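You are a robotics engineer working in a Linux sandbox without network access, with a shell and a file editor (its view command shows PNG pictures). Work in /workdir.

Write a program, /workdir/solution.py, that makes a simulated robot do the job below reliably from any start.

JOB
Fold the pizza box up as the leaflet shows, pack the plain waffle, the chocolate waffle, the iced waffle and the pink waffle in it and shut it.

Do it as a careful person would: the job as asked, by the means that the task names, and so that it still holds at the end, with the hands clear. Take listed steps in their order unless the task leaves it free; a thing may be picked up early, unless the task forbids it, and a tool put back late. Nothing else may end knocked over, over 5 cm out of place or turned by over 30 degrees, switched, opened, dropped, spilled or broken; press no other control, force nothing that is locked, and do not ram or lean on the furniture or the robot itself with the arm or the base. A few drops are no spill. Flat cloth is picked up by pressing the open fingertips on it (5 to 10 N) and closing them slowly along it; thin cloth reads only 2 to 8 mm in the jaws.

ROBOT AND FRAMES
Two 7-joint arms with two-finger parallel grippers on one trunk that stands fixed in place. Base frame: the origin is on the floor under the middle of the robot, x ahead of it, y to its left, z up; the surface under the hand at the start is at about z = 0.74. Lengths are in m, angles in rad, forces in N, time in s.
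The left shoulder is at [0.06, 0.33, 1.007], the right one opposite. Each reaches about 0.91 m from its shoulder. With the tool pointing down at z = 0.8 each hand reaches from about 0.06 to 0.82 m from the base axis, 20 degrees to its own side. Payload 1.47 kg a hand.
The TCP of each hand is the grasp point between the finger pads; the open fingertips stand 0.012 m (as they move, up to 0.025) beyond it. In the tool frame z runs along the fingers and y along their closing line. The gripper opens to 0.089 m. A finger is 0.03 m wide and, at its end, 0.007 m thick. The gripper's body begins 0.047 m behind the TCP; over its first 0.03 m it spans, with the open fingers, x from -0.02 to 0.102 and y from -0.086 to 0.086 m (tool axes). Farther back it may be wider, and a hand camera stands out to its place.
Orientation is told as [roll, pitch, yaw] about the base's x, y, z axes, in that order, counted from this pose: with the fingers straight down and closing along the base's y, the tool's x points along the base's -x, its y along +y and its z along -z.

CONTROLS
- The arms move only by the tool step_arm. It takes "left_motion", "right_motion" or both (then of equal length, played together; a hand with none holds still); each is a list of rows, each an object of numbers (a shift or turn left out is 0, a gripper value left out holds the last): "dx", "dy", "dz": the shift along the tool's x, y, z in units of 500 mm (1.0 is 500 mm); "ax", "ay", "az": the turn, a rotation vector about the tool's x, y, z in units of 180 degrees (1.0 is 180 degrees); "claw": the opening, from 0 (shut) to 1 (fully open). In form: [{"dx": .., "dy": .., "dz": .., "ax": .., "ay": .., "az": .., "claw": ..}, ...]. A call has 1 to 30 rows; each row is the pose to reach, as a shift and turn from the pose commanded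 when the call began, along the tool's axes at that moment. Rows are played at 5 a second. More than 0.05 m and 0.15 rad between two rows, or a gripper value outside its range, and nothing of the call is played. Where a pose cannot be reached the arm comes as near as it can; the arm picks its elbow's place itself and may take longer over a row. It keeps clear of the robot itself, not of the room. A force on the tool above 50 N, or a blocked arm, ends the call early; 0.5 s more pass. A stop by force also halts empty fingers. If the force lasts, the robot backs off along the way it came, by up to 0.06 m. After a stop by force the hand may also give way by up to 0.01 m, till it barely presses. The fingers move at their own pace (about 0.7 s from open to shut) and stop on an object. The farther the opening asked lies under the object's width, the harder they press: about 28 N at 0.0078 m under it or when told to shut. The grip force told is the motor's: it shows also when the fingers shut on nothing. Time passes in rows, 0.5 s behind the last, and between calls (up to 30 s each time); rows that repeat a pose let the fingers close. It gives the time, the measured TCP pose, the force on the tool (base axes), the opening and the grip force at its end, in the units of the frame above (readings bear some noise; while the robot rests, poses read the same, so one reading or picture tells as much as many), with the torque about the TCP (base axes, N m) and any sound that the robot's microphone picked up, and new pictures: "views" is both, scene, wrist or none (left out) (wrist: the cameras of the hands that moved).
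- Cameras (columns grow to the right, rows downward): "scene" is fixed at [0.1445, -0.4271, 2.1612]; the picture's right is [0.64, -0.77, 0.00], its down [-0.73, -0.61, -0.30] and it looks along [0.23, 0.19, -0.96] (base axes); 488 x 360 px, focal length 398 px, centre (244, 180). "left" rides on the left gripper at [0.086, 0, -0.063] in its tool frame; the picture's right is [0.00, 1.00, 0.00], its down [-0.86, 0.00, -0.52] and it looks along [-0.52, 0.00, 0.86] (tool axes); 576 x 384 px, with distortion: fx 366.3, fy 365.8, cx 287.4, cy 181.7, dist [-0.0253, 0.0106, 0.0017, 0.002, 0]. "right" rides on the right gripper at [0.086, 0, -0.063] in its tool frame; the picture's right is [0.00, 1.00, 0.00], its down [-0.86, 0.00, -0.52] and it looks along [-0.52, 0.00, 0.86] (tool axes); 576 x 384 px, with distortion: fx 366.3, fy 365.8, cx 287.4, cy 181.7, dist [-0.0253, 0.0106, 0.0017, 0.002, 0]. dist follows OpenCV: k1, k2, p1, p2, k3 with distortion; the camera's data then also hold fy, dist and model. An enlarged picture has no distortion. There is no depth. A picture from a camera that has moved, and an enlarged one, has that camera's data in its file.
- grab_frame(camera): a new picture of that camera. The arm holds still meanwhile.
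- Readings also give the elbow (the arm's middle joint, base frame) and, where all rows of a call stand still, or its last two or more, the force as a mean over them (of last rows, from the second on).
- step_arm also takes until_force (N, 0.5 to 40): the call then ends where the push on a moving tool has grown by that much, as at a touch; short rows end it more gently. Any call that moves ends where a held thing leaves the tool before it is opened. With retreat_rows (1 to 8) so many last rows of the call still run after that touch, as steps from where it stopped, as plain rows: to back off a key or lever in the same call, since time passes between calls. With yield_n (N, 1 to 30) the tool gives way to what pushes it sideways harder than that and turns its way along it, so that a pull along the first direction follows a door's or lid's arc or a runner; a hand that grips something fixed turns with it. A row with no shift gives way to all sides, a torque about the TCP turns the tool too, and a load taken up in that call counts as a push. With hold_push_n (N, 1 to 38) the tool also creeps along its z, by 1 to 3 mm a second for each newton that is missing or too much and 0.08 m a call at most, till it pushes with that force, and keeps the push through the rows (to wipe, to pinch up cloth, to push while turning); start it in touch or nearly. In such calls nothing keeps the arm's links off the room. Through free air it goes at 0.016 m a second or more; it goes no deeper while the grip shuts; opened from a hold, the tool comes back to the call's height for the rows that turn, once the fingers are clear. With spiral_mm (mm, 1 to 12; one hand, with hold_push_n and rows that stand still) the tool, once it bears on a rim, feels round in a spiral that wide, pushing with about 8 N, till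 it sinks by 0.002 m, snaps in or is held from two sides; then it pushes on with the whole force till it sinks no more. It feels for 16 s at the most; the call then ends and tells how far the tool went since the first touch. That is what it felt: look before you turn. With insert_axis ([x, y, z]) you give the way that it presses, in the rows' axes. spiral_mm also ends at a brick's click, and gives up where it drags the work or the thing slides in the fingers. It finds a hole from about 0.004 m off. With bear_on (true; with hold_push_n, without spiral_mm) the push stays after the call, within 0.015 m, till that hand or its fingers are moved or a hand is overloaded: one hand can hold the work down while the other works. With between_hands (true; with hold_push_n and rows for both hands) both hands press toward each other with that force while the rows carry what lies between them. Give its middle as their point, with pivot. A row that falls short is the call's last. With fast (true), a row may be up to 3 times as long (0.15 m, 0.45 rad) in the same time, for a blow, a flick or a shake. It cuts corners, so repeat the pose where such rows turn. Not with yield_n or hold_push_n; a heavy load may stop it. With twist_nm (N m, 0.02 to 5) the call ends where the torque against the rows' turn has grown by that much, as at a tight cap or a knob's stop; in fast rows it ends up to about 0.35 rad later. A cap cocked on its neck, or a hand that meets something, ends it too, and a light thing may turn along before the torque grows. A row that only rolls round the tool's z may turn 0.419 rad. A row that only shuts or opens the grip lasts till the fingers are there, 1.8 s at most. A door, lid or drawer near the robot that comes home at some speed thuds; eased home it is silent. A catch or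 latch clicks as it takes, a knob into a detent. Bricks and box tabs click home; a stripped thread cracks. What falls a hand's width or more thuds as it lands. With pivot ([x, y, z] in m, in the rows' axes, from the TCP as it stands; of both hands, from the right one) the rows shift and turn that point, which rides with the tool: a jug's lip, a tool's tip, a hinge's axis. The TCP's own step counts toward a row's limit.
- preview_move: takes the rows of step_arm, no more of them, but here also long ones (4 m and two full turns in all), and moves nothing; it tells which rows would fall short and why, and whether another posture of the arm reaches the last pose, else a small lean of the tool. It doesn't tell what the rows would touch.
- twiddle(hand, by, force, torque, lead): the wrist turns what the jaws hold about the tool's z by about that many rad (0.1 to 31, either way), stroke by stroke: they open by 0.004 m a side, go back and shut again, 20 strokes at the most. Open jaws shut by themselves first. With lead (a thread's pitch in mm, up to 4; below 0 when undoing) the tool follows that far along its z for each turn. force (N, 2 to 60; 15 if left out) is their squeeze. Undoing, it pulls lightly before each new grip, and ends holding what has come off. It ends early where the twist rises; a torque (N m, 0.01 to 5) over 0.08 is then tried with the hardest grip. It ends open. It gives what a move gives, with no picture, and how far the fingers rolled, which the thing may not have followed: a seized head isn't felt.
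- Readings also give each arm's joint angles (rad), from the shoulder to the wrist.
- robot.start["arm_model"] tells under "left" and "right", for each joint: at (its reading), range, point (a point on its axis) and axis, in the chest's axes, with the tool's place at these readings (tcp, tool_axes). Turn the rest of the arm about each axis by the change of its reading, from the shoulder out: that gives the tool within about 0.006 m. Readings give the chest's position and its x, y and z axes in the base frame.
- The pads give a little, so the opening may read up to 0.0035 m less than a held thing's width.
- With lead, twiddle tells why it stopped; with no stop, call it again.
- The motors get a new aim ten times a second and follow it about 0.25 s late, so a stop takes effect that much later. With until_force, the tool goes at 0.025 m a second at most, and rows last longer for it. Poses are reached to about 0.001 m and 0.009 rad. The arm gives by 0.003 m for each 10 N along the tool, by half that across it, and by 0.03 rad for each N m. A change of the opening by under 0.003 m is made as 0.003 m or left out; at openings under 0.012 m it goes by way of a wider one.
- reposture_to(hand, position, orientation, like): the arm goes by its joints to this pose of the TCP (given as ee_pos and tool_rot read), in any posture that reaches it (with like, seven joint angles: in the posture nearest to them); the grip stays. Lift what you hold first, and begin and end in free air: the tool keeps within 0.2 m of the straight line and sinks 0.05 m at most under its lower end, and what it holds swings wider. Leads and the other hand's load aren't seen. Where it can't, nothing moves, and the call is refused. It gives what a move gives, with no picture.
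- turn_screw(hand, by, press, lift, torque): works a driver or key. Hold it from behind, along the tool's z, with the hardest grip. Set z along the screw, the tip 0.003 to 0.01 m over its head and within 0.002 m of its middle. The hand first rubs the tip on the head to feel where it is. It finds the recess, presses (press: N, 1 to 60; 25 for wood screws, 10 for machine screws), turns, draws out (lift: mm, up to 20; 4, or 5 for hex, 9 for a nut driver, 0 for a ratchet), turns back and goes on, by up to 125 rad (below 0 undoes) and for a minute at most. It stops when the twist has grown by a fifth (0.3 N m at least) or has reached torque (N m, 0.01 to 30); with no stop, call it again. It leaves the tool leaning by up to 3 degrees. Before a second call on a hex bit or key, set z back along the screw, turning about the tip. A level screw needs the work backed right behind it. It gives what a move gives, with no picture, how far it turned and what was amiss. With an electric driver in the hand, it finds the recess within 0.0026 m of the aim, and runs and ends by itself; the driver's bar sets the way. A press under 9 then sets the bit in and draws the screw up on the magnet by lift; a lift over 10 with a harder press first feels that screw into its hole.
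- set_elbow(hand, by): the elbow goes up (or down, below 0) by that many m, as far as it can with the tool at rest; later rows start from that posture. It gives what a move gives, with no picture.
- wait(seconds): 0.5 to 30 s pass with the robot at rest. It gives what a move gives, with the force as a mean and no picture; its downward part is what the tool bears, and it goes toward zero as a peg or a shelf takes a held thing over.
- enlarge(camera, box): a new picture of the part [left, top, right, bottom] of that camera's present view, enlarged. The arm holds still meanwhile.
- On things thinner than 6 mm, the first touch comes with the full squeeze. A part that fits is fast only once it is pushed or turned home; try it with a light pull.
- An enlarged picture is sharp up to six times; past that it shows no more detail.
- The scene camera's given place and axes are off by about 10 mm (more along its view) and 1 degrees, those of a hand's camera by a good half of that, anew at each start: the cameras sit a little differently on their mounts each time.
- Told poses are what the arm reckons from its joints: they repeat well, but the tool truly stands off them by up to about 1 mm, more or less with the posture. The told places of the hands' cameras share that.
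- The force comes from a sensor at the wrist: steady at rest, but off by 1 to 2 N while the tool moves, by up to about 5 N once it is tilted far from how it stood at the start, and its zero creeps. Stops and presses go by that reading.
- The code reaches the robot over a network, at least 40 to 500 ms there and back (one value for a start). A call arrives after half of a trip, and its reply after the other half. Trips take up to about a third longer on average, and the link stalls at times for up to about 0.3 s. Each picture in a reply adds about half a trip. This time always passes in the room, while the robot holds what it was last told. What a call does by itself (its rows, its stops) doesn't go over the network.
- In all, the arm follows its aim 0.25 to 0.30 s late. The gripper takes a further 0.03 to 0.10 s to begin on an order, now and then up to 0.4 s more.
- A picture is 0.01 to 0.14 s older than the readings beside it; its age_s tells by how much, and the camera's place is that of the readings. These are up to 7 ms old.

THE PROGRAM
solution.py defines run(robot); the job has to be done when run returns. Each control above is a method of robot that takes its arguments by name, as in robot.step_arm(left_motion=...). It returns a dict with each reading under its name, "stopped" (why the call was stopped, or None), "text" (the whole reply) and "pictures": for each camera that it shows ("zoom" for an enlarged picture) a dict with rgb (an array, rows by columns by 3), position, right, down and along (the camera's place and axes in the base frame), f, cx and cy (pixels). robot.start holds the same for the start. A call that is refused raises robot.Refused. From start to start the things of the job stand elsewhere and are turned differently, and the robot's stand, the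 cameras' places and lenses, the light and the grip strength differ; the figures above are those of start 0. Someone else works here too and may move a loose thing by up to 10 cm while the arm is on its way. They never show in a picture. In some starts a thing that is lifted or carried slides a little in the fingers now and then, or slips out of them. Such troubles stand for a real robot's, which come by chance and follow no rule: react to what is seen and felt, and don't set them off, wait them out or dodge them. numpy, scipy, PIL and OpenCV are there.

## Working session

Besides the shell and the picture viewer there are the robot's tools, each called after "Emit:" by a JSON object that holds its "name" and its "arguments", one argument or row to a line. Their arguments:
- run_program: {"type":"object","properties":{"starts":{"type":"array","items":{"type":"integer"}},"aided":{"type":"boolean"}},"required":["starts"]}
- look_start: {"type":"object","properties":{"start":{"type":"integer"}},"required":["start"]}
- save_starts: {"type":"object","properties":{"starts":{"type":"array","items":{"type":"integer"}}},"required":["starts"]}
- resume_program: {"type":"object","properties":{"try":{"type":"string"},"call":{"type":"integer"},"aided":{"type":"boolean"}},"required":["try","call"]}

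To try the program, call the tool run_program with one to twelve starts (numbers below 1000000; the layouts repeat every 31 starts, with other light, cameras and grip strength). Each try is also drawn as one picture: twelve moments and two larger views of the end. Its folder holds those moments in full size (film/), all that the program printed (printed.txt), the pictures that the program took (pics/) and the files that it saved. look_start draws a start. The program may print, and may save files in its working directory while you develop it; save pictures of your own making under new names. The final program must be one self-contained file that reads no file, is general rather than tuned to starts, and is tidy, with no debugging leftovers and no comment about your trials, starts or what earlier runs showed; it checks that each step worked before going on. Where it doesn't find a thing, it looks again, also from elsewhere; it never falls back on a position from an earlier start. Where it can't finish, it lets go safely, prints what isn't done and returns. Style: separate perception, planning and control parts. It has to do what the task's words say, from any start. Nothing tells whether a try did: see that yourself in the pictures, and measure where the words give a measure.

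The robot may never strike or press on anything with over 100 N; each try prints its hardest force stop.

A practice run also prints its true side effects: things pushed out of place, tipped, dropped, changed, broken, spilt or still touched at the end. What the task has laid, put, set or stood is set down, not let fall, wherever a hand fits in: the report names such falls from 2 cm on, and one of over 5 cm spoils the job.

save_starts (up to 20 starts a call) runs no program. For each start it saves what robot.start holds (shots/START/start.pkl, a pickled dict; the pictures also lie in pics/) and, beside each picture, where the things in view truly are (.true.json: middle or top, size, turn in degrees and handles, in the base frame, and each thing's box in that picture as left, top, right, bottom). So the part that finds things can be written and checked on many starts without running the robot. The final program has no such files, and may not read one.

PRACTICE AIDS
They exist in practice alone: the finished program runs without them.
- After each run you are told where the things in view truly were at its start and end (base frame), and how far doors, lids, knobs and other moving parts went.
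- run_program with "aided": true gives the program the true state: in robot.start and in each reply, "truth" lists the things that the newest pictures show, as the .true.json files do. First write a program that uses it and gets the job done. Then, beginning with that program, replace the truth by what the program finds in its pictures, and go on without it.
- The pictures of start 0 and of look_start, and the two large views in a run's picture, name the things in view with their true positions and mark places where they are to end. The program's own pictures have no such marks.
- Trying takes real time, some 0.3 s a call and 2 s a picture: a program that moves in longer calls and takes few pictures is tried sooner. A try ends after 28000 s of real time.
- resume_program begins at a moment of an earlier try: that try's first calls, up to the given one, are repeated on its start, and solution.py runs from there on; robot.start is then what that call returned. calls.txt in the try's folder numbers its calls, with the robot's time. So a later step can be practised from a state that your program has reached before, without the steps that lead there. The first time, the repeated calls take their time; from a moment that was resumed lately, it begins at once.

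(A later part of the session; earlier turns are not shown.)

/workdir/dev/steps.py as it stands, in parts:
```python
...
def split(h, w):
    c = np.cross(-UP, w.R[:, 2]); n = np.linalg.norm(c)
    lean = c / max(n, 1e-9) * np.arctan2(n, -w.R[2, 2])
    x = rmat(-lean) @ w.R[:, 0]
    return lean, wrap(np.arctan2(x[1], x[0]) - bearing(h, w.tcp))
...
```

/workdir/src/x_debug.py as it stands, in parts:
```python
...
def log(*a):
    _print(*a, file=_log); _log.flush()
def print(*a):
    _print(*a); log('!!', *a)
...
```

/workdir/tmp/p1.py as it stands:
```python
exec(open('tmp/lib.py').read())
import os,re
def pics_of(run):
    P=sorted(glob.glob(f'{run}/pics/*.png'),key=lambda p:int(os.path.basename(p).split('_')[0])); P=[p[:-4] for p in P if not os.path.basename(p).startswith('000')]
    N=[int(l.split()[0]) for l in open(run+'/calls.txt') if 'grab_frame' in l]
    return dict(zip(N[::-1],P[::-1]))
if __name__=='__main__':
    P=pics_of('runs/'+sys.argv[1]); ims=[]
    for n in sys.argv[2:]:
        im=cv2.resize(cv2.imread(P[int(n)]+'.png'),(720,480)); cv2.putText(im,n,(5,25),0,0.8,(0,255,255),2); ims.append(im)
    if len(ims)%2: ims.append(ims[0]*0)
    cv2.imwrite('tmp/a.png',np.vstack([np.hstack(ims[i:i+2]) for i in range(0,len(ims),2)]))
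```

```bash
cd /workdir; cat src/x_debug.py; cat tmp/t_tuck.py; cat tmp/lean2.py
```

```text
import pickle as _pickle, traceback as _tb, glob as _glob, os as _os, time as _time
_log = open('log.txt', 'w'); _print = print
def log(*a):
    _print(*a, file=_log); _log.flush()
def print(*a):
    _print(*a); log('!!', *a)
np.set_printoptions(precision=1, suppress=True, linewidth=200)
SHORT = {'left side': 'fS', 'right side': 'nS', 'left front ear': 'fF', 'right front ear': 'nF', 'left back ear': 'fB', 'right back ear': 'nB', 'front wall': 'FW', 'wall top': 'WT', 'inner wall': 'IW', 'back wall': 'BW', 'lid': 'LID', 'left lid wing': 'fW', 'right lid wing': 'nW', 'lid flap': 'FL'}
_jl = open('joints.txt', 'w')
def print_joints(n, name, r):
    if 'left_joint angles' in r and name != 'grab_frame':
        _print(n, name, round(r['time_s']), *[f"| {np.round(np.array(r[h + '_ee_pos']) * 1000).astype(int).tolist()} {np.round(r[h + '_joint angles'], 1).tolist()} gap {r[h + '_opening'] * 1000:.1f} sq {r[h + '_grasp_force']} F {np.round(r[h + '_ft_force']).astype(int).tolist()}" for h in HANDS], file=_jl); _jl.flush()
    if name == 'reposture_to' and n > 2: log(f'   #{n} jump')
class Spy:
    def __init__(s, robot, n=0): s.robot, s.start, s.Refused, s.n, s.t, s.truth, s.last = robot, robot.start, robot.Refused, n, 0, {}, {}; s.fresh = set()
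    def __getattr__(s, name):
        def call(**kw):
            s.n += 1
            r = getattr(s.robot, name)(**kw); s.t = r.get('time_s', s.t); s.last = r
            s.truth.update({t['name']: t for t in r.get('truth') or []}); s.fresh = {t['name'] for t in r.get('truth') or []}
            print_joints(s.n, name, r)
            for line in r['text'].splitlines():
                if re.search('reach|leant|heard|left the tool|stopp|blocked|slid|slip', line) and not ('until_force' in kw and 'reach' not in line and 'leant' not in line): log(f'   #{s.n} note:', line[:200])
            return r
        return call
    def angles(s):
        return ' '.join(f'{v}={s.truth["pizza box " + k]["now"]:.0f}' for k, v in SHORT.items() if 'pizza box ' + k in s.fresh and abs(s.truth['pizza box ' + k]['now']) > 1.5
                        and not (v in ('fS', 'nS', 'fF', 'nF', 'fB', 'nB', 'FW', 'WT', 'IW') and abs(s.truth['pizza box ' + k]['now'] - 89.5) < 4.6))
    def frame(s, name='pizza box'):
        if name not in s.truth: return None
        b = s.truth[name]; return Frame(b['centre'][0] * 1000, b['centre'][1] * 1000, wrap(b['yaw'] - 180 * (name == 'pizza box')))
def _v(f): return vec(f.x, f.y, f.turn)
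def _err(f, t, period=360): return '' if t is None else np.r_[t.inner(f.origin)[:2], wrap(f.turn - t.turn, period)]
_fit = fit_box
def fit_box(views, *a, **k):
    s = _fit(views, *a, **k)
    log(f'  #{SPY.n} fit', '+'.join(v.camera for v in views[:2]), _v(s.frame), f'agr {s.agreement:.2f} err', _err(s.frame, SPY.frame()), *([np.array([s.folds[k] for k in ('back wall', 'lid', 'flap')])] if 'lid' in s.folds else [])); return s
_fw = find_waffle
def find_waffle(view, name, near, reach, box, floor=None):
    w = _fw(view, name, near, reach, box, floor); t = SPY.truth.get(name + ' waffle', {})
    log(f'  #{SPY.n} spot', name, *([_v(w.frame), w.floor, 'in box', box.inner(w.frame.origin)[:2], 'err', _err(w.frame, SPY.frame(name + ' waffle'), 180)] if w else []), t.get('centre'), t.get('tilt')); return w
_fl = find_leaning
def find_leaning(views, name, near):
    t0 = _time.process_time(); w = _fl(views, name, near); t = SPY.truth.get(name + ' waffle', {})
    log(f'  #{SPY.n} study', name, near[:2], *([_v(w.frame), round(w.floor), turn_of(w.tilt.turn)[:2], 'centre', w.tilt.pivot - 9.5 * w.tilt.turn[:, 2]] if w else []), t.get('centre'), t.get('yaw'), t.get('tilt'), f'{_time.process_time() - t0:.0f}s'); return w
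_dr = drift
def drift(w, v):
    d = _dr(w, v); log('   drift', d); return d
_press = Arms.press
def _p(s, hand, grip):
    g = _press(s, hand, grip)
    if grip.force.any(): log(f'  #{SPY.n} press', hand, round(grip.force[2]), '->', round(g.force[2], 1), 'dz', round(g.point[2] - grip.point[2], 1), s.force(hand))
    return g
Arms.press = _p
_ov = Arms.overshoot
def _o(s, hand, way):
    c = _ov(s, hand, way); log('    edge', round(c @ unit(way.force * (1, 1, 0)), 1)); return c
Arms.overshoot = _o
_Job = Job
class Job(_Job):
    def save(s, tag):
        log(f'== {tag} call {SPY.n} t={SPY.t:.0f}', SPY.angles())
        if s.room: _pickle.dump(dict(tag=tag, n=SPY.n, mounts={k: c.mount for k, c in s.cameras.items()}, woods={k: c.wood_colour for k, c in s.cameras.items()}, order=int(s.arranger.stages[0] is not FOLDING[0]), folds=s.folds, box=_v(s.box), room={k: v for k, v in s.room.__dict__.items() if k != 'board'}, board=_v(s.room.board),
                          waffles={n: (_v(w.frame), w.floor) for n, w in s.waffles.items()}, way={h: w.__dict__ for h, w in s.arms.way.items()}, sent=s.arms.sent, pos=s.arms.reading['left_ee_pos'] + s.arms.reading['right_ee_pos']), open(f'state_{tag}.pkl', 'wb'))
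    def fold(s, stage): s.save(stage); _Job.fold(s, stage)
    def pack(s): s.save(12); _Job.pack(s)
    def shut(s): s.save(13); _Job.shut(s); s.save(14)
    def took(s, step):
        ok = _Job.took(s, step); log('  took', step.name, ok, '|', SPY.angles()); return ok
    def lid_opening(s):
        o = _Job.lid_opening(s); log('  opening', round(o, 1), round(s.folds['flap']), SPY.angles()); return o
    def slide(s, hold, frames):
        log('  slide', _v(frames[0]), _v(frames[-1]), 'two' if 'left' in hold else 'press' if hold['right'].force.any() else 'pinch ' + ('far' if hold['right'].point[0] > 0 else 'near')); _Job.slide(s, hold, frames)
    def play(s, step, grip=None):
        move = s.arms.move; stage = [f for f in s.arranger.stages if f[0].name == step.name][0]
        log('  play', step.name, 'form', [x.strokes[-2] is step.strokes[-2] for x in stage].index(True), 'margin', s.arranger.margins(step, s.folds, Stands([s.box])))
        def spy(ways, *a, **k):
            r = move(ways, *a, **k)
            if k.get('push'):
                if VERBOSE: SPY.grab_frame(camera='scene')
                h = step.worker if step.worker in ways else OTHER[step.worker]; B = s.box.axes.T
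                if VERBOSE or step.name == 'shut' or ways[h][-1].force.any(): log(f'    #{SPY.n}', np.round(B @ ways[h][-1].force), np.round(B @ s.arms.force(h)), np.round(B @ s.arms.force(OTHER[h])), _err(SPY.frame(), s.box) if SPY.frame() else '', SPY.angles())
            return r
        s.arms.move = spy
        try: _Job.play(s, step, grip)
        finally: s.arms.move = move
    def take(s, name, carry):
        log('  take', name, carry.lean, carry.flip, carry.endwise, s.box.inner(carry.goal.frame.origin))
        g = _Job.take(s, name, carry); log('   gap', g.gap, s.arms.reading['left_opening'], s.arms.squeeze('left')); return g
VERBOSE = False; RESUME = TEST = None; UNTIL = 99
_run = run
def run(robot):
    global SPY
    SPY = Spy(robot)
    try:
        if not RESUME: return _run(SPY)
        st = _pickle.load(open(RESUME, 'rb')); SPY.n = st['n']
        SPY.start = {**_pickle.load(open('/workdir/shots/0/start.pkl', 'rb')), 'pictures': {}}
        job = Job(SPY); job.arms.reading = robot.start
        job.cameras = {k: Calibration(m, *([st['woods'][k]] if 'woods' in st else [])) for k, m in st['mounts'].items()}; job.folds = st['folds']; job.box = Frame(*st['box'])
        job.room = Room.__new__(Room); job.room.__dict__.update(st['room']); job.room.board = Frame(*st['board'])
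        job.arms.way = {h: Way(**w) for h, w in st['way'].items()}; job.arms.sent = st['sent']
        job.waffles = {n: Waffle(Frame(*f), z) for n, (f, z) in st.get('waffles', {}).items()}
        job.arranger = Arranger(job.room, [*ORDERS[st.get('order', 0)], PACKING, SHUTTING])
        if TEST: return TEST(job)
        for stage in range(st['tag'], min(UNTIL + 1, 12)): job.fold(stage)
        if st['tag'] <= 12 <= UNTIL: job.pack()
        if UNTIL >= 13: job.shut()
    except Exception:
        log(_tb.format_exc()[-900:])
    finally:
        log('end', SPY.t, SPY.angles())
def TEST(job):
    stage = len(FOLDING) + 1
    job.arrange(stage); job.lid_opening(); step = job.arranger.form(stage, job.box)
    job.travel(left=job.box.carry(step.strokes[0].ways["left"][0])); job.locate([job.view("right")])
    strokes = list(step.strokes[:8])
    for st in step.strokes[8:11]:
        strokes += [Stroke({h: [w[i]] for h, w in st.ways.items()}, st.step) for i in range(len(st.ways['left']))]
    strokes += step.strokes[11:]
    move = job.arms.move
    def spy(ways, *a, **k):
        r = move(ways, *a, **k)
        if k.get('push') and len(ways) == 2:
            SPY.grab_frame(camera='scene'); B = job.box.axes.T; T = SPY.truth
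            ang = [T['pizza box ' + k]['now'] for k in ('back wall', 'lid', 'lid flap')]
            tip = lid_point(ang[0], ang[1], LID_LENGTH, 0)[1:] + FLAP * heading(180 - sum(ang))
            log('   ', job.box.inner(ways['left'][0].point)[1:], 'meas', job.box.inner(job.arms.measured('left').about(ways['left'][0].tip).point)[1:], 'FL', B @ job.arms.force('left'), 'FR', B @ job.arms.force('right'), _err(SPY.frame(), job.box), np.array(ang), 'tip', tip)
        return r
    job.arms.move = spy
    _Job.play(job, replace(step, strokes=strokes))
    job.arms.move = move
    job.lid_opening()
exec(open("tmp/lean_data.py").read().rsplit("if __name__",1)[0])
_bm=best_match; top=[0]
def best_match(*a,**k):
    r=_bm(*a,**k); top[0]=max(top[0],r[1]); return r
rng=np.random.default_rng(0)
for r,name,c,tilt,box,views in cases(RUNS):
    far=[v for v in views if v.told_place[2]-c[2]>200 and v.n!=405]; vs=far[:4] if len(far)>1 else views
    m=max((match_waffle(v,name,c+vec(60,40,0),220,box,38) for v in vs),key=lambda m:m[0])
    for near in (m[1].origin, c+vec(0,-110,0) if '1199' in r else c+vec(130,0,0)):
        t0=time.time(); top[0]=0; w=find_leaning(vs,name,near)
        print(r,name,tilt,(near-c)[:2],'%.0fs'%(time.time()-t0),'score %.2f'%top[0],w and (round(w.tilt.angle),w.frame.turn,w.tilt.pivot-9.5*w.tilt.turn[:,2]-c))
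```

```bash
cd /workdir; ls runs | tail -20; sed -n '/== 13/,$p' runs/101_start1207/log.txt | head -70 | cut -c1-170; cat runs/103*/log.txt | cut -c1-200 | head -50
```

```text
096_start1173
096_start1174
097_start1154
098_start1151
099_start1173
100_start1173
101_start1181
101_start1182
101_start1183
101_start1184
101_start1185
101_start1187
101_start1191
101_start1196
101_start1197
101_start1199
101_start1204
101_start1207
102_start1207
103_start1207
== 13 call 354 t=811 BW=28 FL=48
  #357 fit left+right [535.5 -81.    0.2] agr 0.38 err [-0.5  1.   0.2] [93.6 91.  88. ]
  #357 fit left+right [536.5 -81.    0.2] agr 0.53 err [0.5 1.  0.2] [27.1 -0.5 42.6]
  #357 fit left+right [535.4 -81.    0.2] agr 0.47 err [-0.6  1.   0.2] [93.1 84.8 77.4]
  #357 fit left+right [535.4 -79.    0.3] agr 0.18 err [-0.6  3.   0.3] [91.9 85.6 30. ]
  #357 fit left+right [536.3 -79.3   0.3] agr 0.11 err [0.3 2.7 0.3] [92.1 74.  47. ]
  #357 fit left+right [535.  -77.3   0.4] agr 0.12 err [-1.   4.7  0.4] [90.4 63.1 47. ]
  #357 fit left+right [535.2 -81.2   0.1] agr 0.18 err [-0.8  0.8  0.1] [85.4 43.6 47. ]
  #357 fit left+right [535.  -81.2   0.1] agr 0.22 err [-1.   0.8  0.1] [74.5 22.2 47. ]
  #357 fit left+right [536.2 -81.1   0.4] agr 0.48 err [0.2 0.9 0.4] [29.6 -3.2 48.2]
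  #357 fit left+right [536.4 -81.    0.3] agr 0.53 err [0.4 1.  0.3] [23.8  3.8 41.2]
  opening 152.4 41 fW=99 nW=96 FL=48
  #359 fit right [537.9 -81.3   0.2] agr 0.65 err [1.9 0.7 0.2] [26.5  1.  41.7]
  play shut form 1 margin [22.5]
    #361 [0. 0. 0.] [ 0.  0. -0.] [ 0. -0.  0.] [-1.9 -0.7 -0.2] nW=96 FL=48
    #363 [0. 0. 0.] [0. 1. 0.] [-0.  0. -0.] [-1.9 -0.7 -0.2] fW=99 FL=48
    #364 [0. 0. 0.] [ 0. -0.  0.] [-0.  0. -0.] [-1.9  0.3 -0.2] LID=6 fW=99 nW=96 FL=48
    #365 [-0. -1.  1.] [1. 0. 3.] [-0.  0. -0.] [-1.9  1.3 -0.2] BW=90 LID=59 FL=47
    #366 [0. 0. 0.] [-0. -0. -0.] [ 0. -1.  2.] [-0.9  1.3 -0.2] BW=90 LID=59 fW=98 nW=96 FL=47
    #367 [0. 0. 0.] [-0. -1.  0.] [1. 0. 2.] [-0.9  1.3 -0.2] BW=90 LID=59 fW=98 nW=96 FL=47
    #368 [0. 0. 0.] [ 0. -1.  0.] [1. 1. 0.] [-0.9  1.3 -0.2] BW=90 LID=64 fW=98 nW=96 FL=47
    #369 [0. 0. 0.] [1. 0. 0.] [-0. -1.  0.] [-0.9  1.3 -0.2] BW=90 LID=64 nW=96 FL=47
    #370 [0. 0. 0.] [1. 0. 0.] [ 0. -0.  0.] [-0.9  1.3 -0.2] BW=90 LID=74 FL=47
    #371 [0. 0. 0.] [1. 0. 0.] [-0. -4.  7.] [-1.9  4.3  0.8] BW=90 LID=79 FL=92
   #372 note: stopped in row 3 (left hand): the held thing left the tool; the commanded pose is now the measured one
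    #373 [0. 0. 0.] [0. 1. 0.] [-9.  4. 39.] [ 0.2 19.3 -0.2] WT=95 IW=84 BW=86 LID=83 FL=87
   #374 note: stopped in row 4 (left hand): the held thing left the tool; the commanded pose is now the measured one
    #375 [0. 0. 0.] [0. 1. 0.] [-0. -0.  0.] [-0.8 21.3 -0.2] WT=95 IW=84 BW=86 LID=83 FL=87
    #376 [0. 0. 0.] [0. 0. 0.] [-0. -1. -0.] [-0.8 21.3 -0.2] WT=95 IW=84 LID=83 fW=98 nW=95 FL=87
  #379 fit left+right [535.8 -75.3   0.7] agr 0.12 err [ -1.2 -15.3   0.7] [89. 91. 88.]
  #379 fit left+right [535.6 -75.1   0.6] agr 0.11 err [ -1.4 -15.1   0.6] [28.  0. 47.]
  #379 fit left+right [539.5 -91.8   1.5] agr 0.22 err [  2.5 -31.8   1.5] [87.7 83.9 75. ]
  #379 fit left+right [538.5 -82.3   0.5] agr 0.30 err [  1.5 -22.3   0.5] [87.6 83.8 30. ]
  #379 fit left+right [538.4 -78.9   0.4] agr 0.27 err [  1.4 -18.9   0.4] [91.5 79.4 47.3]
  #379 fit left+right [534.9 -64.2   0.1] agr 0.12 err [-2.1 -4.2  0.1] [86.1 61.6 46.9]
  #379 fit left+right [534.6 -66.1  -0.1] agr 0.07 err [-2.4 -6.1 -0.1] [84.1 45.2 47. ]
  #379 fit left+right [534.1 -61.9  -0.5] agr 0.10 err [-2.9 -1.9 -0.5] [67.8 18.9 47. ]
  #379 fit left+right [535.7 -75.2   0.7] agr 0.12 err [ -1.3 -15.2   0.7] [50.  5. 47.]
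  #379 fit left+right [535.5 -75.3   0.5] agr 0.11 err [ -1.5 -15.3   0.5] [15.  0. 47.]
  opening 32.3 47 WT=95 IW=84 LID=83 fW=98 nW=95 FL=87
  #381 fit right [538.2 -67.4   0.3] agr 0.54 err [ 1.2 -7.4  0.3] [97.2 72.3 46.9]
  play shut form 1 margin [16.]
    #383 [0. 0. 0.] [-0. -1. -0.] [ 0. -0.  0.] [-1.2  7.4 -0.3] WT=95 IW=84 LID=83 fW=98 nW=95 FL=87
    #384 [0. 0. 0.] [ 0. -0.  0.] [ 0. -0.  0.] [-1.2  7.4 -0.3] WT=95 IW=84 LID=83 fW=98 nW=95 FL=87
    #386 [0. 0. 0.] [1. 0. 0.] [-0. -1.  0.] [-1.2  7.4 -0.3] WT=95 IW=84 BW=86 LID=83 FL=87
    #387 [0. 0. 0.] [0. 0. 0.] [ 0. -0. -0.] [-1.2  7.4 -0.3] WT=95 IW=84 BW=86 LID=83 FL=87
    #388 [0. 0. 0.] [0. 1. 0.] [ 0. -4.  6.] [-1.2  5.4 -0.3] WT=95 IW=84 BW=88 LID=81 FL=89
   #389 note: stopped in row 3 (left hand): the held thing left the tool; the commanded pose is now the measured one
    #390 [0. 0. 0.] [0. 0. 0.] [-11.   4.  39.] [ 0.9 19.4 -0.3] WT=95 IW=84 BW=86 LID=83 FL=87
   #391 note: stopped in row 4 (left hand): the held thing left the tool; the commanded pose is now the measured one
    #392 [0. 0. 0.] [0. 1. 0.] [-0. -0. -0.] [-0.1 20.4 -0.3] WT=95 IW=84 BW=86 LID=83 FL=87
    #393 [0. 0. 0.] [0. 0. 0.] [ 0. -1. -0.] [-0.1 20.4 -0.3] WT=95 IW=84 LID=83 fW=98 nW=95 FL=87
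  #396 fit left+right [535.5 -61.5  -0.6] agr 0.16 err [ -2.5 -14.5  -0.6] [89. 91. 88.]
  #396 fit left+right [535.2 -61.2  -0.9] agr 0.15 err [ -2.8 -14.2  -0.9] [28.  0. 47.]
  #396 fit left+right [540.1 -79.1   1.1] agr 0.21 err [  2.1 -32.1   1.1] [87.6 83.8 75. ]
  #396 fit left+right [539.4 -69.1   0.1] agr 0.31 err [  1.4 -22.1   0.1] [87.4 83.6 30.2]
  #396 fit left+right [539.2 -65.8  -0. ] agr 0.30 err [  1.2 -18.8  -0. ] [91.4 79.2 47.5]
  #396 fit left+right [534.6 -55.   -0.3] agr 0.15 err [-3.4 -8.  -0.3] [87.6 62.6 46.7]
  #396 fit left+right [535.7 -46.3  -0.3] agr 0.36 err [-2.3  0.7 -0.3] [87.  38.7 47. ]
  #396 fit left+right [535.1 -46.3  -0.3] agr 0.19 err [-2.9  0.7 -0.3] [68.1 19.2 47. ]
  #396 fit left+right [535.2 -61.3  -0.8] agr 0.16 err [ -2.8 -14.3  -0.8] [50.  5. 47.]
  #396 fit left+right [535.3 -61.3  -0.8] agr 0.16 err [ -2.7 -14.3  -0.8] [15.  0. 47.]
  opening 29.8 47 WT=95 IW=84 LID=83 fW=98 nW=95 FL=87
  #398 fit right [539.4 -53.3  -0.3] agr 0.56 err [ 1.4 -6.3 -0.3] [96.8 71.6 46.7]
  play shut form 0 margin [0.]
    #400 [0. 0. 0.] [-0. -1.  0.] [ 0. -0.  0.] [-1.4  6.3  0.3] WT=95 IW=84 LID=83 fW=98 nW=95 FL=87
    #401 [0. 0. 0.] [ 0. -0.  0.] [ 0. -0.  1.] [-1.4  6.3  0.3] WT=95 IW=84 LID=83 fW=98 nW=95 FL=87
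    #403 [0. 0. 0.] [0. 0. 0.] [-0. -0. -0.] [-1.4  6.3  0.3] WT=95 IW=84 BW=86 LID=83 FL=87
    #404 [0. 0. 0.] [0. 0. 0.] [-0. -0. -0.] [-1.4  6.3  0.3] WT=95 IW=84 BW=86 LID=83 FL=87
    #405 [0. 0. 0.] [0. 0. 0.] [-0. -3.  5.] [-2.4  6.3  0.3] WT=95 IW=84 BW=86 LID=83 FL=88
== 13 call 354 t=0 
  #357 fit left+right [536.  -79.3   0.5] agr 0.36 err [-1.   0.7  0.5] [93.6 91.  88. ]
  #357 fit left+right [536.8 -79.4   0.4] agr 0.54 err [-0.2  0.6  0.4] [26.3  0.3 43.1]
  #357 fit left+right [536.  -79.3   0.4] agr 0.47 err [-1.   0.7  0.4] [93.5 84.5 77.2]
  #357 fit left+right [535.8 -77.5   0.3] agr 0.20 err [-1.2  2.5  0.3] [91.5 85.9 30. ]
  #357 fit left+right [535.9 -79.4   0.4] agr 0.44 err [-1.1  0.6  0.4] [81.9 93.4 64.8]
  #357 fit left+right [535.6 -76.8   0.6] agr 0.15 err [-1.4  3.2  0.6] [91.7 63.  47. ]
  #357 fit left+right [536.5 -79.4   0.5] agr 0.18 err [-0.5  0.6  0.5] [94.2 42.6 47. ]
  #357 fit left+right [534.5 -79.4   0.4] agr 0.20 err [-2.5  0.6  0.4] [74.7 22.3 47. ]
  #357 fit left+right [536.7 -79.4   0.6] agr 0.51 err [-0.3  0.6  0.6] [28.5 -1.9 48.5]
  #357 fit left+right [536.7 -79.3   0.5] agr 0.53 err [-0.3  0.7  0.5] [23.6  3.6 42.4]
  opening 153.4 43 fW=99 nW=96 FL=48
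  #359 fit right [538.1 -80.3   0.4] agr 0.72 err [ 1.1 -0.3  0.4] [28.2 -1.3 43.9]
  play shut form 1 margin [23.5]
    #361 [0. 0. 0.] [-0.  0. -0.] [ 0. -0.  0.] [-1.1  0.3 -0.4] nW=96 FL=48
    #363 [0. 0. 0.] [0. 0. 0.] [-0.  0. -0.] [-1.1  0.3 -0.4] fW=99 FL=48
    #364 [0. 0. 0.] [ 1. -0. -0.] [-0.  0. -0.] [-1.1  1.3 -0.4] LID=6 fW=99 nW=96 FL=48
    #365 [-0. -1.  1.] [0. 1. 3.] [-0.  0. -0.] [-1.1  2.3 -0.4] BW=90 LID=60 FL=48
    #366 [0. 0. 0.] [-0.  0. -1.] [ 0. -0.  2.] [-1.1  2.3 -0.4] BW=90 LID=60 fW=99 nW=96 FL=48
    #367 [0. 0. 0.] [-0. -1.  0.] [1. 0. 2.] [-1.1  2.3 -0.4] BW=90 LID=59 fW=99 nW=96 FL=48
    #368 [0. 0. 0.] [ 0. -1.  0.] [0. 0. 0.] [-1.1  2.3 -0.4] BW=90 LID=64 fW=99 nW=96 FL=48
    #369 [0. 0. 0.] [1. 0. 0.] [-0. -1.  0.] [-1.1  2.3 -0.4] BW=90 LID=64 nW=96 FL=48
    #370 [0. 0. 0.] [1. 0. 0.] [-0. -1.  0.] [-1.1  2.3 -0.4] BW=90 LID=75 FL=48
    #371 [0. 0. 0.] [0. 1. 0.] [ 0. -1.  0.] [-1.1  5.3 -0.4] BW=87 LID=86 FL=90
    #372 [0. 0. 0.] [1. 1. 0.] [-0. -1. -0.] [-1.1  6.3 -0.4] BW=88 LID=94 FL=86
    #373 [0. 0. 0.] [0. 1. 0.] [ 0. -0. -0.] [-1.1  6.3 -0.4] BW=88 LID=94 FL=86
    #374 [0. 0. 0.] [0. 1. 0.] [ 0. -1.  0.] [-1.1  6.3 -0.4] BW=88 LID=94 nW=96 FL=86
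  #377 fit left+right [537.3 -72.9   0. ] agr 0.56 err [0.3 1.1 0. ] [87.6 89.1 88.2]
  #377 fit left+right [535.9 -73.   -0. ] agr 0.31 err [-1.1  1.  -0. ] [28.  0. 47.]
  #377 fit left+right [536.1 -72.9   0. ] agr 0.60 err [-0.9  1.1  0. ] [87.6 89.2 71.1]
  #377 fit left+right [537.5 -73.1  -0.1] agr 0.31 err [ 0.5  0.9 -0.1] [87.7 86.8 30. ]
  #377 fit left+right [537.5 -73.2  -0. ] agr 0.37 err [ 0.5  0.8 -0. ] [87.8 85.5 74.3]
  #377 fit left+right [535.8 -72.6  -0.1] agr 0.31 err [-1.2  1.4 -0.1] [87.5 59.9 48. ]
  #377 fit left+right [536.  -73.1  -0.1] agr 0.36 err [-1.   0.9 -0.1] [88.1 31.9 46.6]
  #377 fit left+right [535.9 -73.1  -0. ] agr 0.20 err [-1.1  0.9 -0. ] [76.4 23.6 47. ]
  #377 fit left+right [535.8 -73.   -0. ] agr 0.32 err [-1.2  1.  -0. ] [50.  5. 47.]
  #377 fit left+right [535.8 -73.   -0. ] agr 0.32 err [-1.2  1.  -0. ] [15.  0. 47.]
  opening 3.2 71 BW=88 LID=94 fW=98 nW=96 FL=86
== 14 call 377 t=860 BW=88 LID=94 fW=98 nW=96 FL=86
end 859.7 BW=88 LID=94 fW=98 nW=96 FL=86
```

```bash
cd /workdir; cat tmp/lean_data.py; cat tmp/oa.py; python3 tmp/oa.py 101 | head -20
```

```text
exec(open('tmp/p1.py').read().split("if __name__")[0])
import re
def cases(runs):
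    out=[]
    for r in runs:
        P=pics_of('runs/'+r); L=open(f'runs/{r}/log.txt').read(); st=pickle.load(open(glob.glob(f"runs/{r}/state_12.pkl")[0],'rb'))
        box=None; C={}
        for l in L.splitlines():
            m=re.search(r'fit right \[([^\]]*)\]',l)
            if m: box=Frame(*map(float,m[1].split()))
            m=re.search(r'#(\d+) spot (\w+) .*(\[[\d., -]+\]) (\d+)$',l)
            if m and int(m[4])>8 and int(m[1]) in P: C.setdefault((m[2],tuple(eval(m[3])),int(m[4])),[]).append((int(m[1]),box))
        for (name,c,tilt),ns in C.items():
            views=[]; seen=[]
            for n,b in ns:
                v=load_view(P[n],st['mounts'])
                if not any(np.linalg.norm(v.told_place-s)<15 for s in seen) and v.inside(v.project(np.array(c)*1000),30): seen.append(v.told_place); v.n=n; views.append(v)
            out.append((r,name,np.array(c)*1000,tilt,ns[0][1],views))
    return out
RUNS=['076_start1029','076_start1030','076_start1040','078_start1071','101_start1199']
if __name__=='__main__':
    rows=[]
    for r,name,c,tilt,box,views in cases(RUNS):
        print(r,name,c,tilt,box.inner(c),[(v.n,np.round(v.told_place-c).astype(int).tolist()) for v in views])
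        ims=[]
        for v in views[:8]:
            p=v.project(c); im=cv2.getRectSubPix(v.rgb[:,:,::-1].astype('u1'),(170,170),tuple(map(float,p))); cv2.putText(im,str(v.n),(2,14),0,0.5,(0,255,255),1); ims.append(im)
        rows.append(np.hstack(ims+[np.zeros((170,170,3),'u1')]*(8-len(ims))))
    cv2.imwrite('tmp/a.png',np.vstack(rows))
import glob,re,sys
for f in sorted(sum((glob.glob(f'runs/{b}*_start*/log.txt') for b in sys.argv[1:]),[])):
    st=None; out={}
    J={l.split()[0]:l for l in open(f.replace('log','joints'))}
    box=None
    for l in open(f):
        m=re.match(r'== (\d+)',l)
        if m: st=m[1]
        m=re.search(r'fit \S+ (\[[^\]]*\])',l)
        if m: box=m[1]
        if 'other arm' in l and '#' in l:
            n=re.search(r'#(\d+)',l)[1]; h=re.search(r'(left|right) hand',l)[1]; s=re.search(r'short by (\S+) m',l)
            k=(st,h)
            if k not in out: out[k]=[n,box,re.findall(r'\| (\[[^\]]*\])',J[n]),[]]
            out[k][3].append(s[1] if s else 'blk')
    for k,v in out.items(): print(f[5:18],k,*v)
101_start1181 ('3', 'left') 130 [ 505.2 -239.5   34.7] ['[445, -240, 1022]', '[549, -302, 836]'] ['0.006', '0.006', '0.008', '0.006', 'blk', '0.012', '0.012', '0.012', '0.012']
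101_start1184 ('3', 'left') 120 [ 520.8 -279.8   28.2] ['[451, -216, 1026]', '[556, -347, 836]'] ['0.026', '0.025', '0.024', '0.023', '0.008', '0.007']
101_start1184 ('4', 'left') 153 [ 518.9 -219.9   35. ] ['[459, -198, 1023]', '[564, -286, 834]'] ['0.018', '0.017', '0.014', '0.014', '0.005', '0.004']
101_start1204 ('3', 'left') 127 [ 489.9 -241.    28. ] ['[430, -216, 1024]', '[526, -307, 835]'] ['0.009', '0.01', '0.011', '0.011', '0.007', '0.007']
101_start1204 ('4', 'left') 150 [ 489.6 -240.4   28. ] ['[441, -246, 1023]', '[527, -311, 834]'] ['0.012', '0.011', '0.012', '0.012']
```

```bash
cd /workdir; grep -E "meas|opening|end" runs/102*/log.txt | cut -c1-220; python3 - <<'E'
import glob,re
rows=[]
for f in sorted(glob.glob('/workdir/runs/101_start*/log.txt')+glob.glob('/workdir/runs/096_start*/log.txt')+glob.glob('/workdir/runs/08[56]_start*/log.txt')):
    t=open(f).read()
    if 'play shut' not in t: continue
    L=[l for l in t.split('play shut')[1].splitlines()[1:] if re.match(r'    #\d+ \[',l)]
    if len(L)>10: print(f[14:27], t.split('play shut')[1].splitlines()[0][:7], re.sub(r'.*\] ','',L[8]).replace('fW=99','').replace('fW=98','').replace('nW=96',''), '|', re.sub(r'^    #\d+ \[[^]]*\] \[[^]]*\] ','',L[9])[:70])
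E
```

```text
  opening 153.7 44 fW=99 nW=96 FL=48
    [122.7  90.4] meas [122.9  90.7] FL [-0.2 -0.5  0.6] FR [0.5 0.5 0. ] [-0.9  3.  -0.4] [90.5 74.5 47.6] tip [122.6  81.2]
    [106.9  82.3] meas [106.5  83.2] FL [0.3 1.5 0.5] FR [-0.  -1.7 -0.2] [-1.  -1.   0.6] [87.5 78.8 54.6] tip [117.8  72.2]
    [98.1 80.1] meas [96.6 79.6] FL [-1.1  3.9  1.4] FR [ 0.3 -3.5 -0.5] [-2.   0.   0.6] [86.7 80.2 80.3] tip [103.3  59.6]
    [92.3 78.7] meas [92.  79.3] FL [-0.7  6.6  2.3] FR [ 1.4 -6.5 -1.1] [-1.  -1.   0.6] [86.1 80.4 92.6] tip [94.7 58.6]
    [93.5 68.2] meas [92.6 69. ] FL [-0.1  6.7  2.2] FR [ 1.3 -6.2 -0.8] [-1.  -1.   0.6] [86.4 83.  95.6] tip [93.1 48.1]
    [94.2 57.7] meas [93.8 58.1] FL [0.  5.9 1.3] FR [ 1.4 -5.  -1. ] [-1.  -1.  -0.4] [86.8 85.8 94.4] tip [93.9 36.8]
    [106.1  59.4] meas [106.3  59.8] FL [-0.  -0.5 -0.2] FR [0.5 0.5 0.1] [-1.9  2.   0.6] [86.8 85.8 90.2] tip [96.7 37.1]
    [51.6 73.5] meas [52.1 73.9] FL [ 0.2 -0.5  0.4] FR [0.6 0.6 0.2] [-1.9  2.   0.6] [86.8 85.8 90.2] tip [96.7 37.1]
    [52.9 62.4] meas [53.5 62.5] FL [-0.2 -1.1  1.7] FR [0.5 0.6 0.1] [-1.9  2.   0.6] [87.1 89.4 89.1] tip [96.4 23.1]
    [53.4 51.2] meas [54.2 50.4] FL [ 0.1 -0.5  0. ] FR [0.5 0.7 0.2] [-1.9  2.   0.6] [87.5 93.7 86. ] tip [96.   6.5]
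    [ 53.4 111.2] meas [ 54.1 111.5] FL [-0.  -0.5  0. ] FR [0.6 0.5 0.1] [-1.9  2.   0.6] [87.5 93.7 86. ] tip [96.   6.5]
  opening 3.4 88 BW=88 LID=94 fW=98 nW=96 FL=86
end 871.7 BW=88 LID=94 fW=98 nW=96 FL=86
085_start1086  form 0 BW=90 LID=73 FL=48 | [-1.  1.  2.] [0.4 5.2 0.4] BW=87 LID=84 FL=90
085_start1098  form 0 BW=90 LID=73 FL=47 | [-0. -1.  1.] [ 0.3  5.1 -0.5] BW=87 LID=84 FL=90
085_start1100  form 0 BW=90 LID=74 FL=48 | [ 0. -1.  1.] [-1.7  4.5  0.1] BW=87 LID=84 FL=90
085_start1102  form 0 BW=90 LID=74 FL=48 | [-0.  1.  0.] [ 0.1  5.5 -0.2] BW=87 LID=85 FL=90
085_start1103  form 1 BW=90 LID=74 FL=47 | [-1. -2.  1.] [-0.2  2.9  0.1] BW=87 LID=85 FL=90
085_start1104  form 0 BW=90 LID=74 FL=48 | [ 0. -0.  0.] [-0.4  5.4 -0.1] BW=87 LID=85 FL=90
085_start1105  form 0 BW=90 LID=74 FL=48 | [-1. -0.  1.] [-0.8  3.9 -0.4] BW=87 LID=84 FL=90
085_start1107  form 0 BW=90 LID=74 FL=48 | [ 1. -1.  2.] [-1.2  4.8 -0.5] BW=87 LID=85 FL=90
085_start1108  form 0 BW=90 LID=74 FL=48 | [-0. -1.  2.] [-1.5  4.1 -0.3] BW=87 LID=84 FL=90
085_start1111  form 1 BW=90 LID=75 FL=48 | [0. 0. 0.] [-1.   2.7 -0.2] BW=87 LID=86 FL=90
085_start1112  form 0 BW=90 LID=74 FL=47 | [-0. -0.  1.] [0.2 3.6 0.1] BW=87 LID=84 FL=90
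085_start1115  form 0 BW=90 LID=74 FL=48 | [-1. -1.  2.] [ 0.   3.5 -0.1] BW=87 LID=85 FL=90
086_start1119  form 1 BW=90 LID=75 FL=48 | [0. 0. 0.] [-2.3  4.9  0. ] BW=87 LID=86 FL=90
086_start1121  form 1 BW=90 LID=75 FL=49 | [-1. -1.  2.] [ 0.5  4.7 -0.3] BW=87 LID=85 FL=90
086_start1122  form 1 BW=90 LID=74 FL=47 | [ 0. -1.  0.] [-0.   4.2 -0.2] BW=87 LID=86 FL=90
086_start1124  form 0 BW=90 LID=74 FL=48 | [ 0. -1.  0.] [-0.5  3.6  0.2] BW=87 LID=85 FL=90
086_start1125  form 0 WT=81 IW=98 BW=90 LID=73 FL=48 | [-0. -1.  1.] [-0.1  3.6  0.2] WT=81 IW=98 BW=87 LID=84 FL=90
086_start1130  form 1 BW=90 LID=74 FL=48 | [-0. -1.  1.] [0.4 2.9 0.1] BW=87 LID=85 FL=90
086_start1132  form 0 BW=90 LID=74 FL=47 | [ 0. -1.  2.] [-0.4  4.8  0.1] BW=87 LID=84 FL=90
086_start1137  form 0 WT=81 IW=98 BW=90 LID=74 FL=48 | [-0. -1.  1.] [ 0.1  3.8 -0.1] WT=81 IW=98 BW=87 LID=85 FL=90
086_start1140  form 0 BW=90 LID=74 FL=48 | [ 0. -2.  1.] [-0.6  2.3 -0.2] BW=87 LID=85 FL=90
086_start1141  form 0 BW=90 LID=74 FL=48 | [-0.  1.  1.] [-1.4  5.7 -0.5] BW=87 LID=85 FL=90
086_start1144  form 1 BW=90 LID=74 FL=48 | [ 0. -2.  2.] [-1.3  4.4  0.5] BW=87 LID=85 FL=90
086_start1145  form 1 BW=90 LID=74 FL=48 | [ 1. -1.  0.] [-0.   2.9 -0.6] BW=87 LID=86 FL=90
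096_start1147  form 0 BW=90 LID=73 FL=50 | [-1. -1.  1.] [ 0.3  4.2 -0.2] BW=87 LID=84 FL=90
096_start1148  form 0 BW=90 LID=74 FL=47 | [-1. -0.  1.] [-0.1  3.4 -0.1] BW=87 LID=84 FL=90
096_start1149  form 0 BW=90 LID=74 FL=47 | [-1. -1.  1.] [-0.4  4.2 -0.3] BW=87 LID=84 FL=90
096_start1157  form 0 BW=90 LID=74 FL=47 | [-1.  1.  1.] [-0.6  2.5 -0.4] BW=87 LID=85 FL=90
096_start1158  form 0 BW=90 LID=74 FL=48 | [ 0. -2.  0.] [-1.4  2.6 -0. ] BW=87 LID=85 FL=90
096_start1159  form 0 BW=90 LID=74 FL=48 | [ 0. -0.  0.] [0.3 2.9 0. ] BW=87 LID=85 FL=90
096_start1162  form 0 BW=90 LID=73 FL=48 | [ 0. -1.  1.] [0.  3.2 0. ] BW=87 LID=85 FL=90
096_start1164  form 0 BW=90 LID=73 FL=49 | [ 0. -1.  1.] [-1.1  2.5  0.1] BW=87 LID=84 FL=90
096_start1174  form 1 BW=90 LID=75 FL=48 | [ 1. -0.  3.] [ 0.4  4.  -0. ] BW=87 LID=86 FL=90
101_start1181  form 1 BW=90 LID=75 nW=97 FL=48 | [ 0. -0.  2.] [0.6 4.1 0.3] BW=87 LID=86 nW=97 FL=90
101_start1182  form 0 BW=90 LID=74 FL=49 | [ 0. -2.  2.] [-0.1  3.9 -0.3] BW=87 LID=84 FL=90
101_start1183  form 0 BW=90 LID=74 FL=47 | [-1. -0. -0.] [-0.3  5.1  0.2] BW=87 LID=84 FL=90
101_start1184  form 1 BW=90 LID=74 FL=48 | [ 1. -1.  0.] [-1.1  3.1  0.2] BW=87 LID=86 FL=90
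101_start1185  form 0 BW=90 LID=74 FL=49 | [ 0. -0.  1.] [-2.6  2.5 -0.5] BW=87 LID=84 FL=90
101_start1187  form 0 BW=90 LID=73 FL=48 | [ 0. -1.  0.] [-0.6  4.9  0.6] BW=87 LID=84 FL=90
101_start1191  form 0 BW=90 LID=74 FL=48 | [ 0. -1.  2.] [-0.5  6.5 -0.5] BW=87 LID=84 FL=90
101_start1196  form 1 BW=90 LID=74 FL=48 | [ 1. -0.  1.] [1.  4.  0.5] BW=87 LID=85 FL=90
101_start1197  form 0 BW=90 LID=74 FL=48 | [ 0. -0.  0.] [0.3 3.8 0.5] BW=87 LID=85 FL=90
101_start1204  form 1 BW=90 LID=74 FL=48 | [ 0. -1.  1.] [-2.2  3.6 -0.2] BW=87 LID=85 FL=90
101_start1207  form 1 BW=90 LID=74 FL=47 | [-0. -4.  7.] [-1.9  4.3  0.8] BW=90 LID=79 FL=92
```

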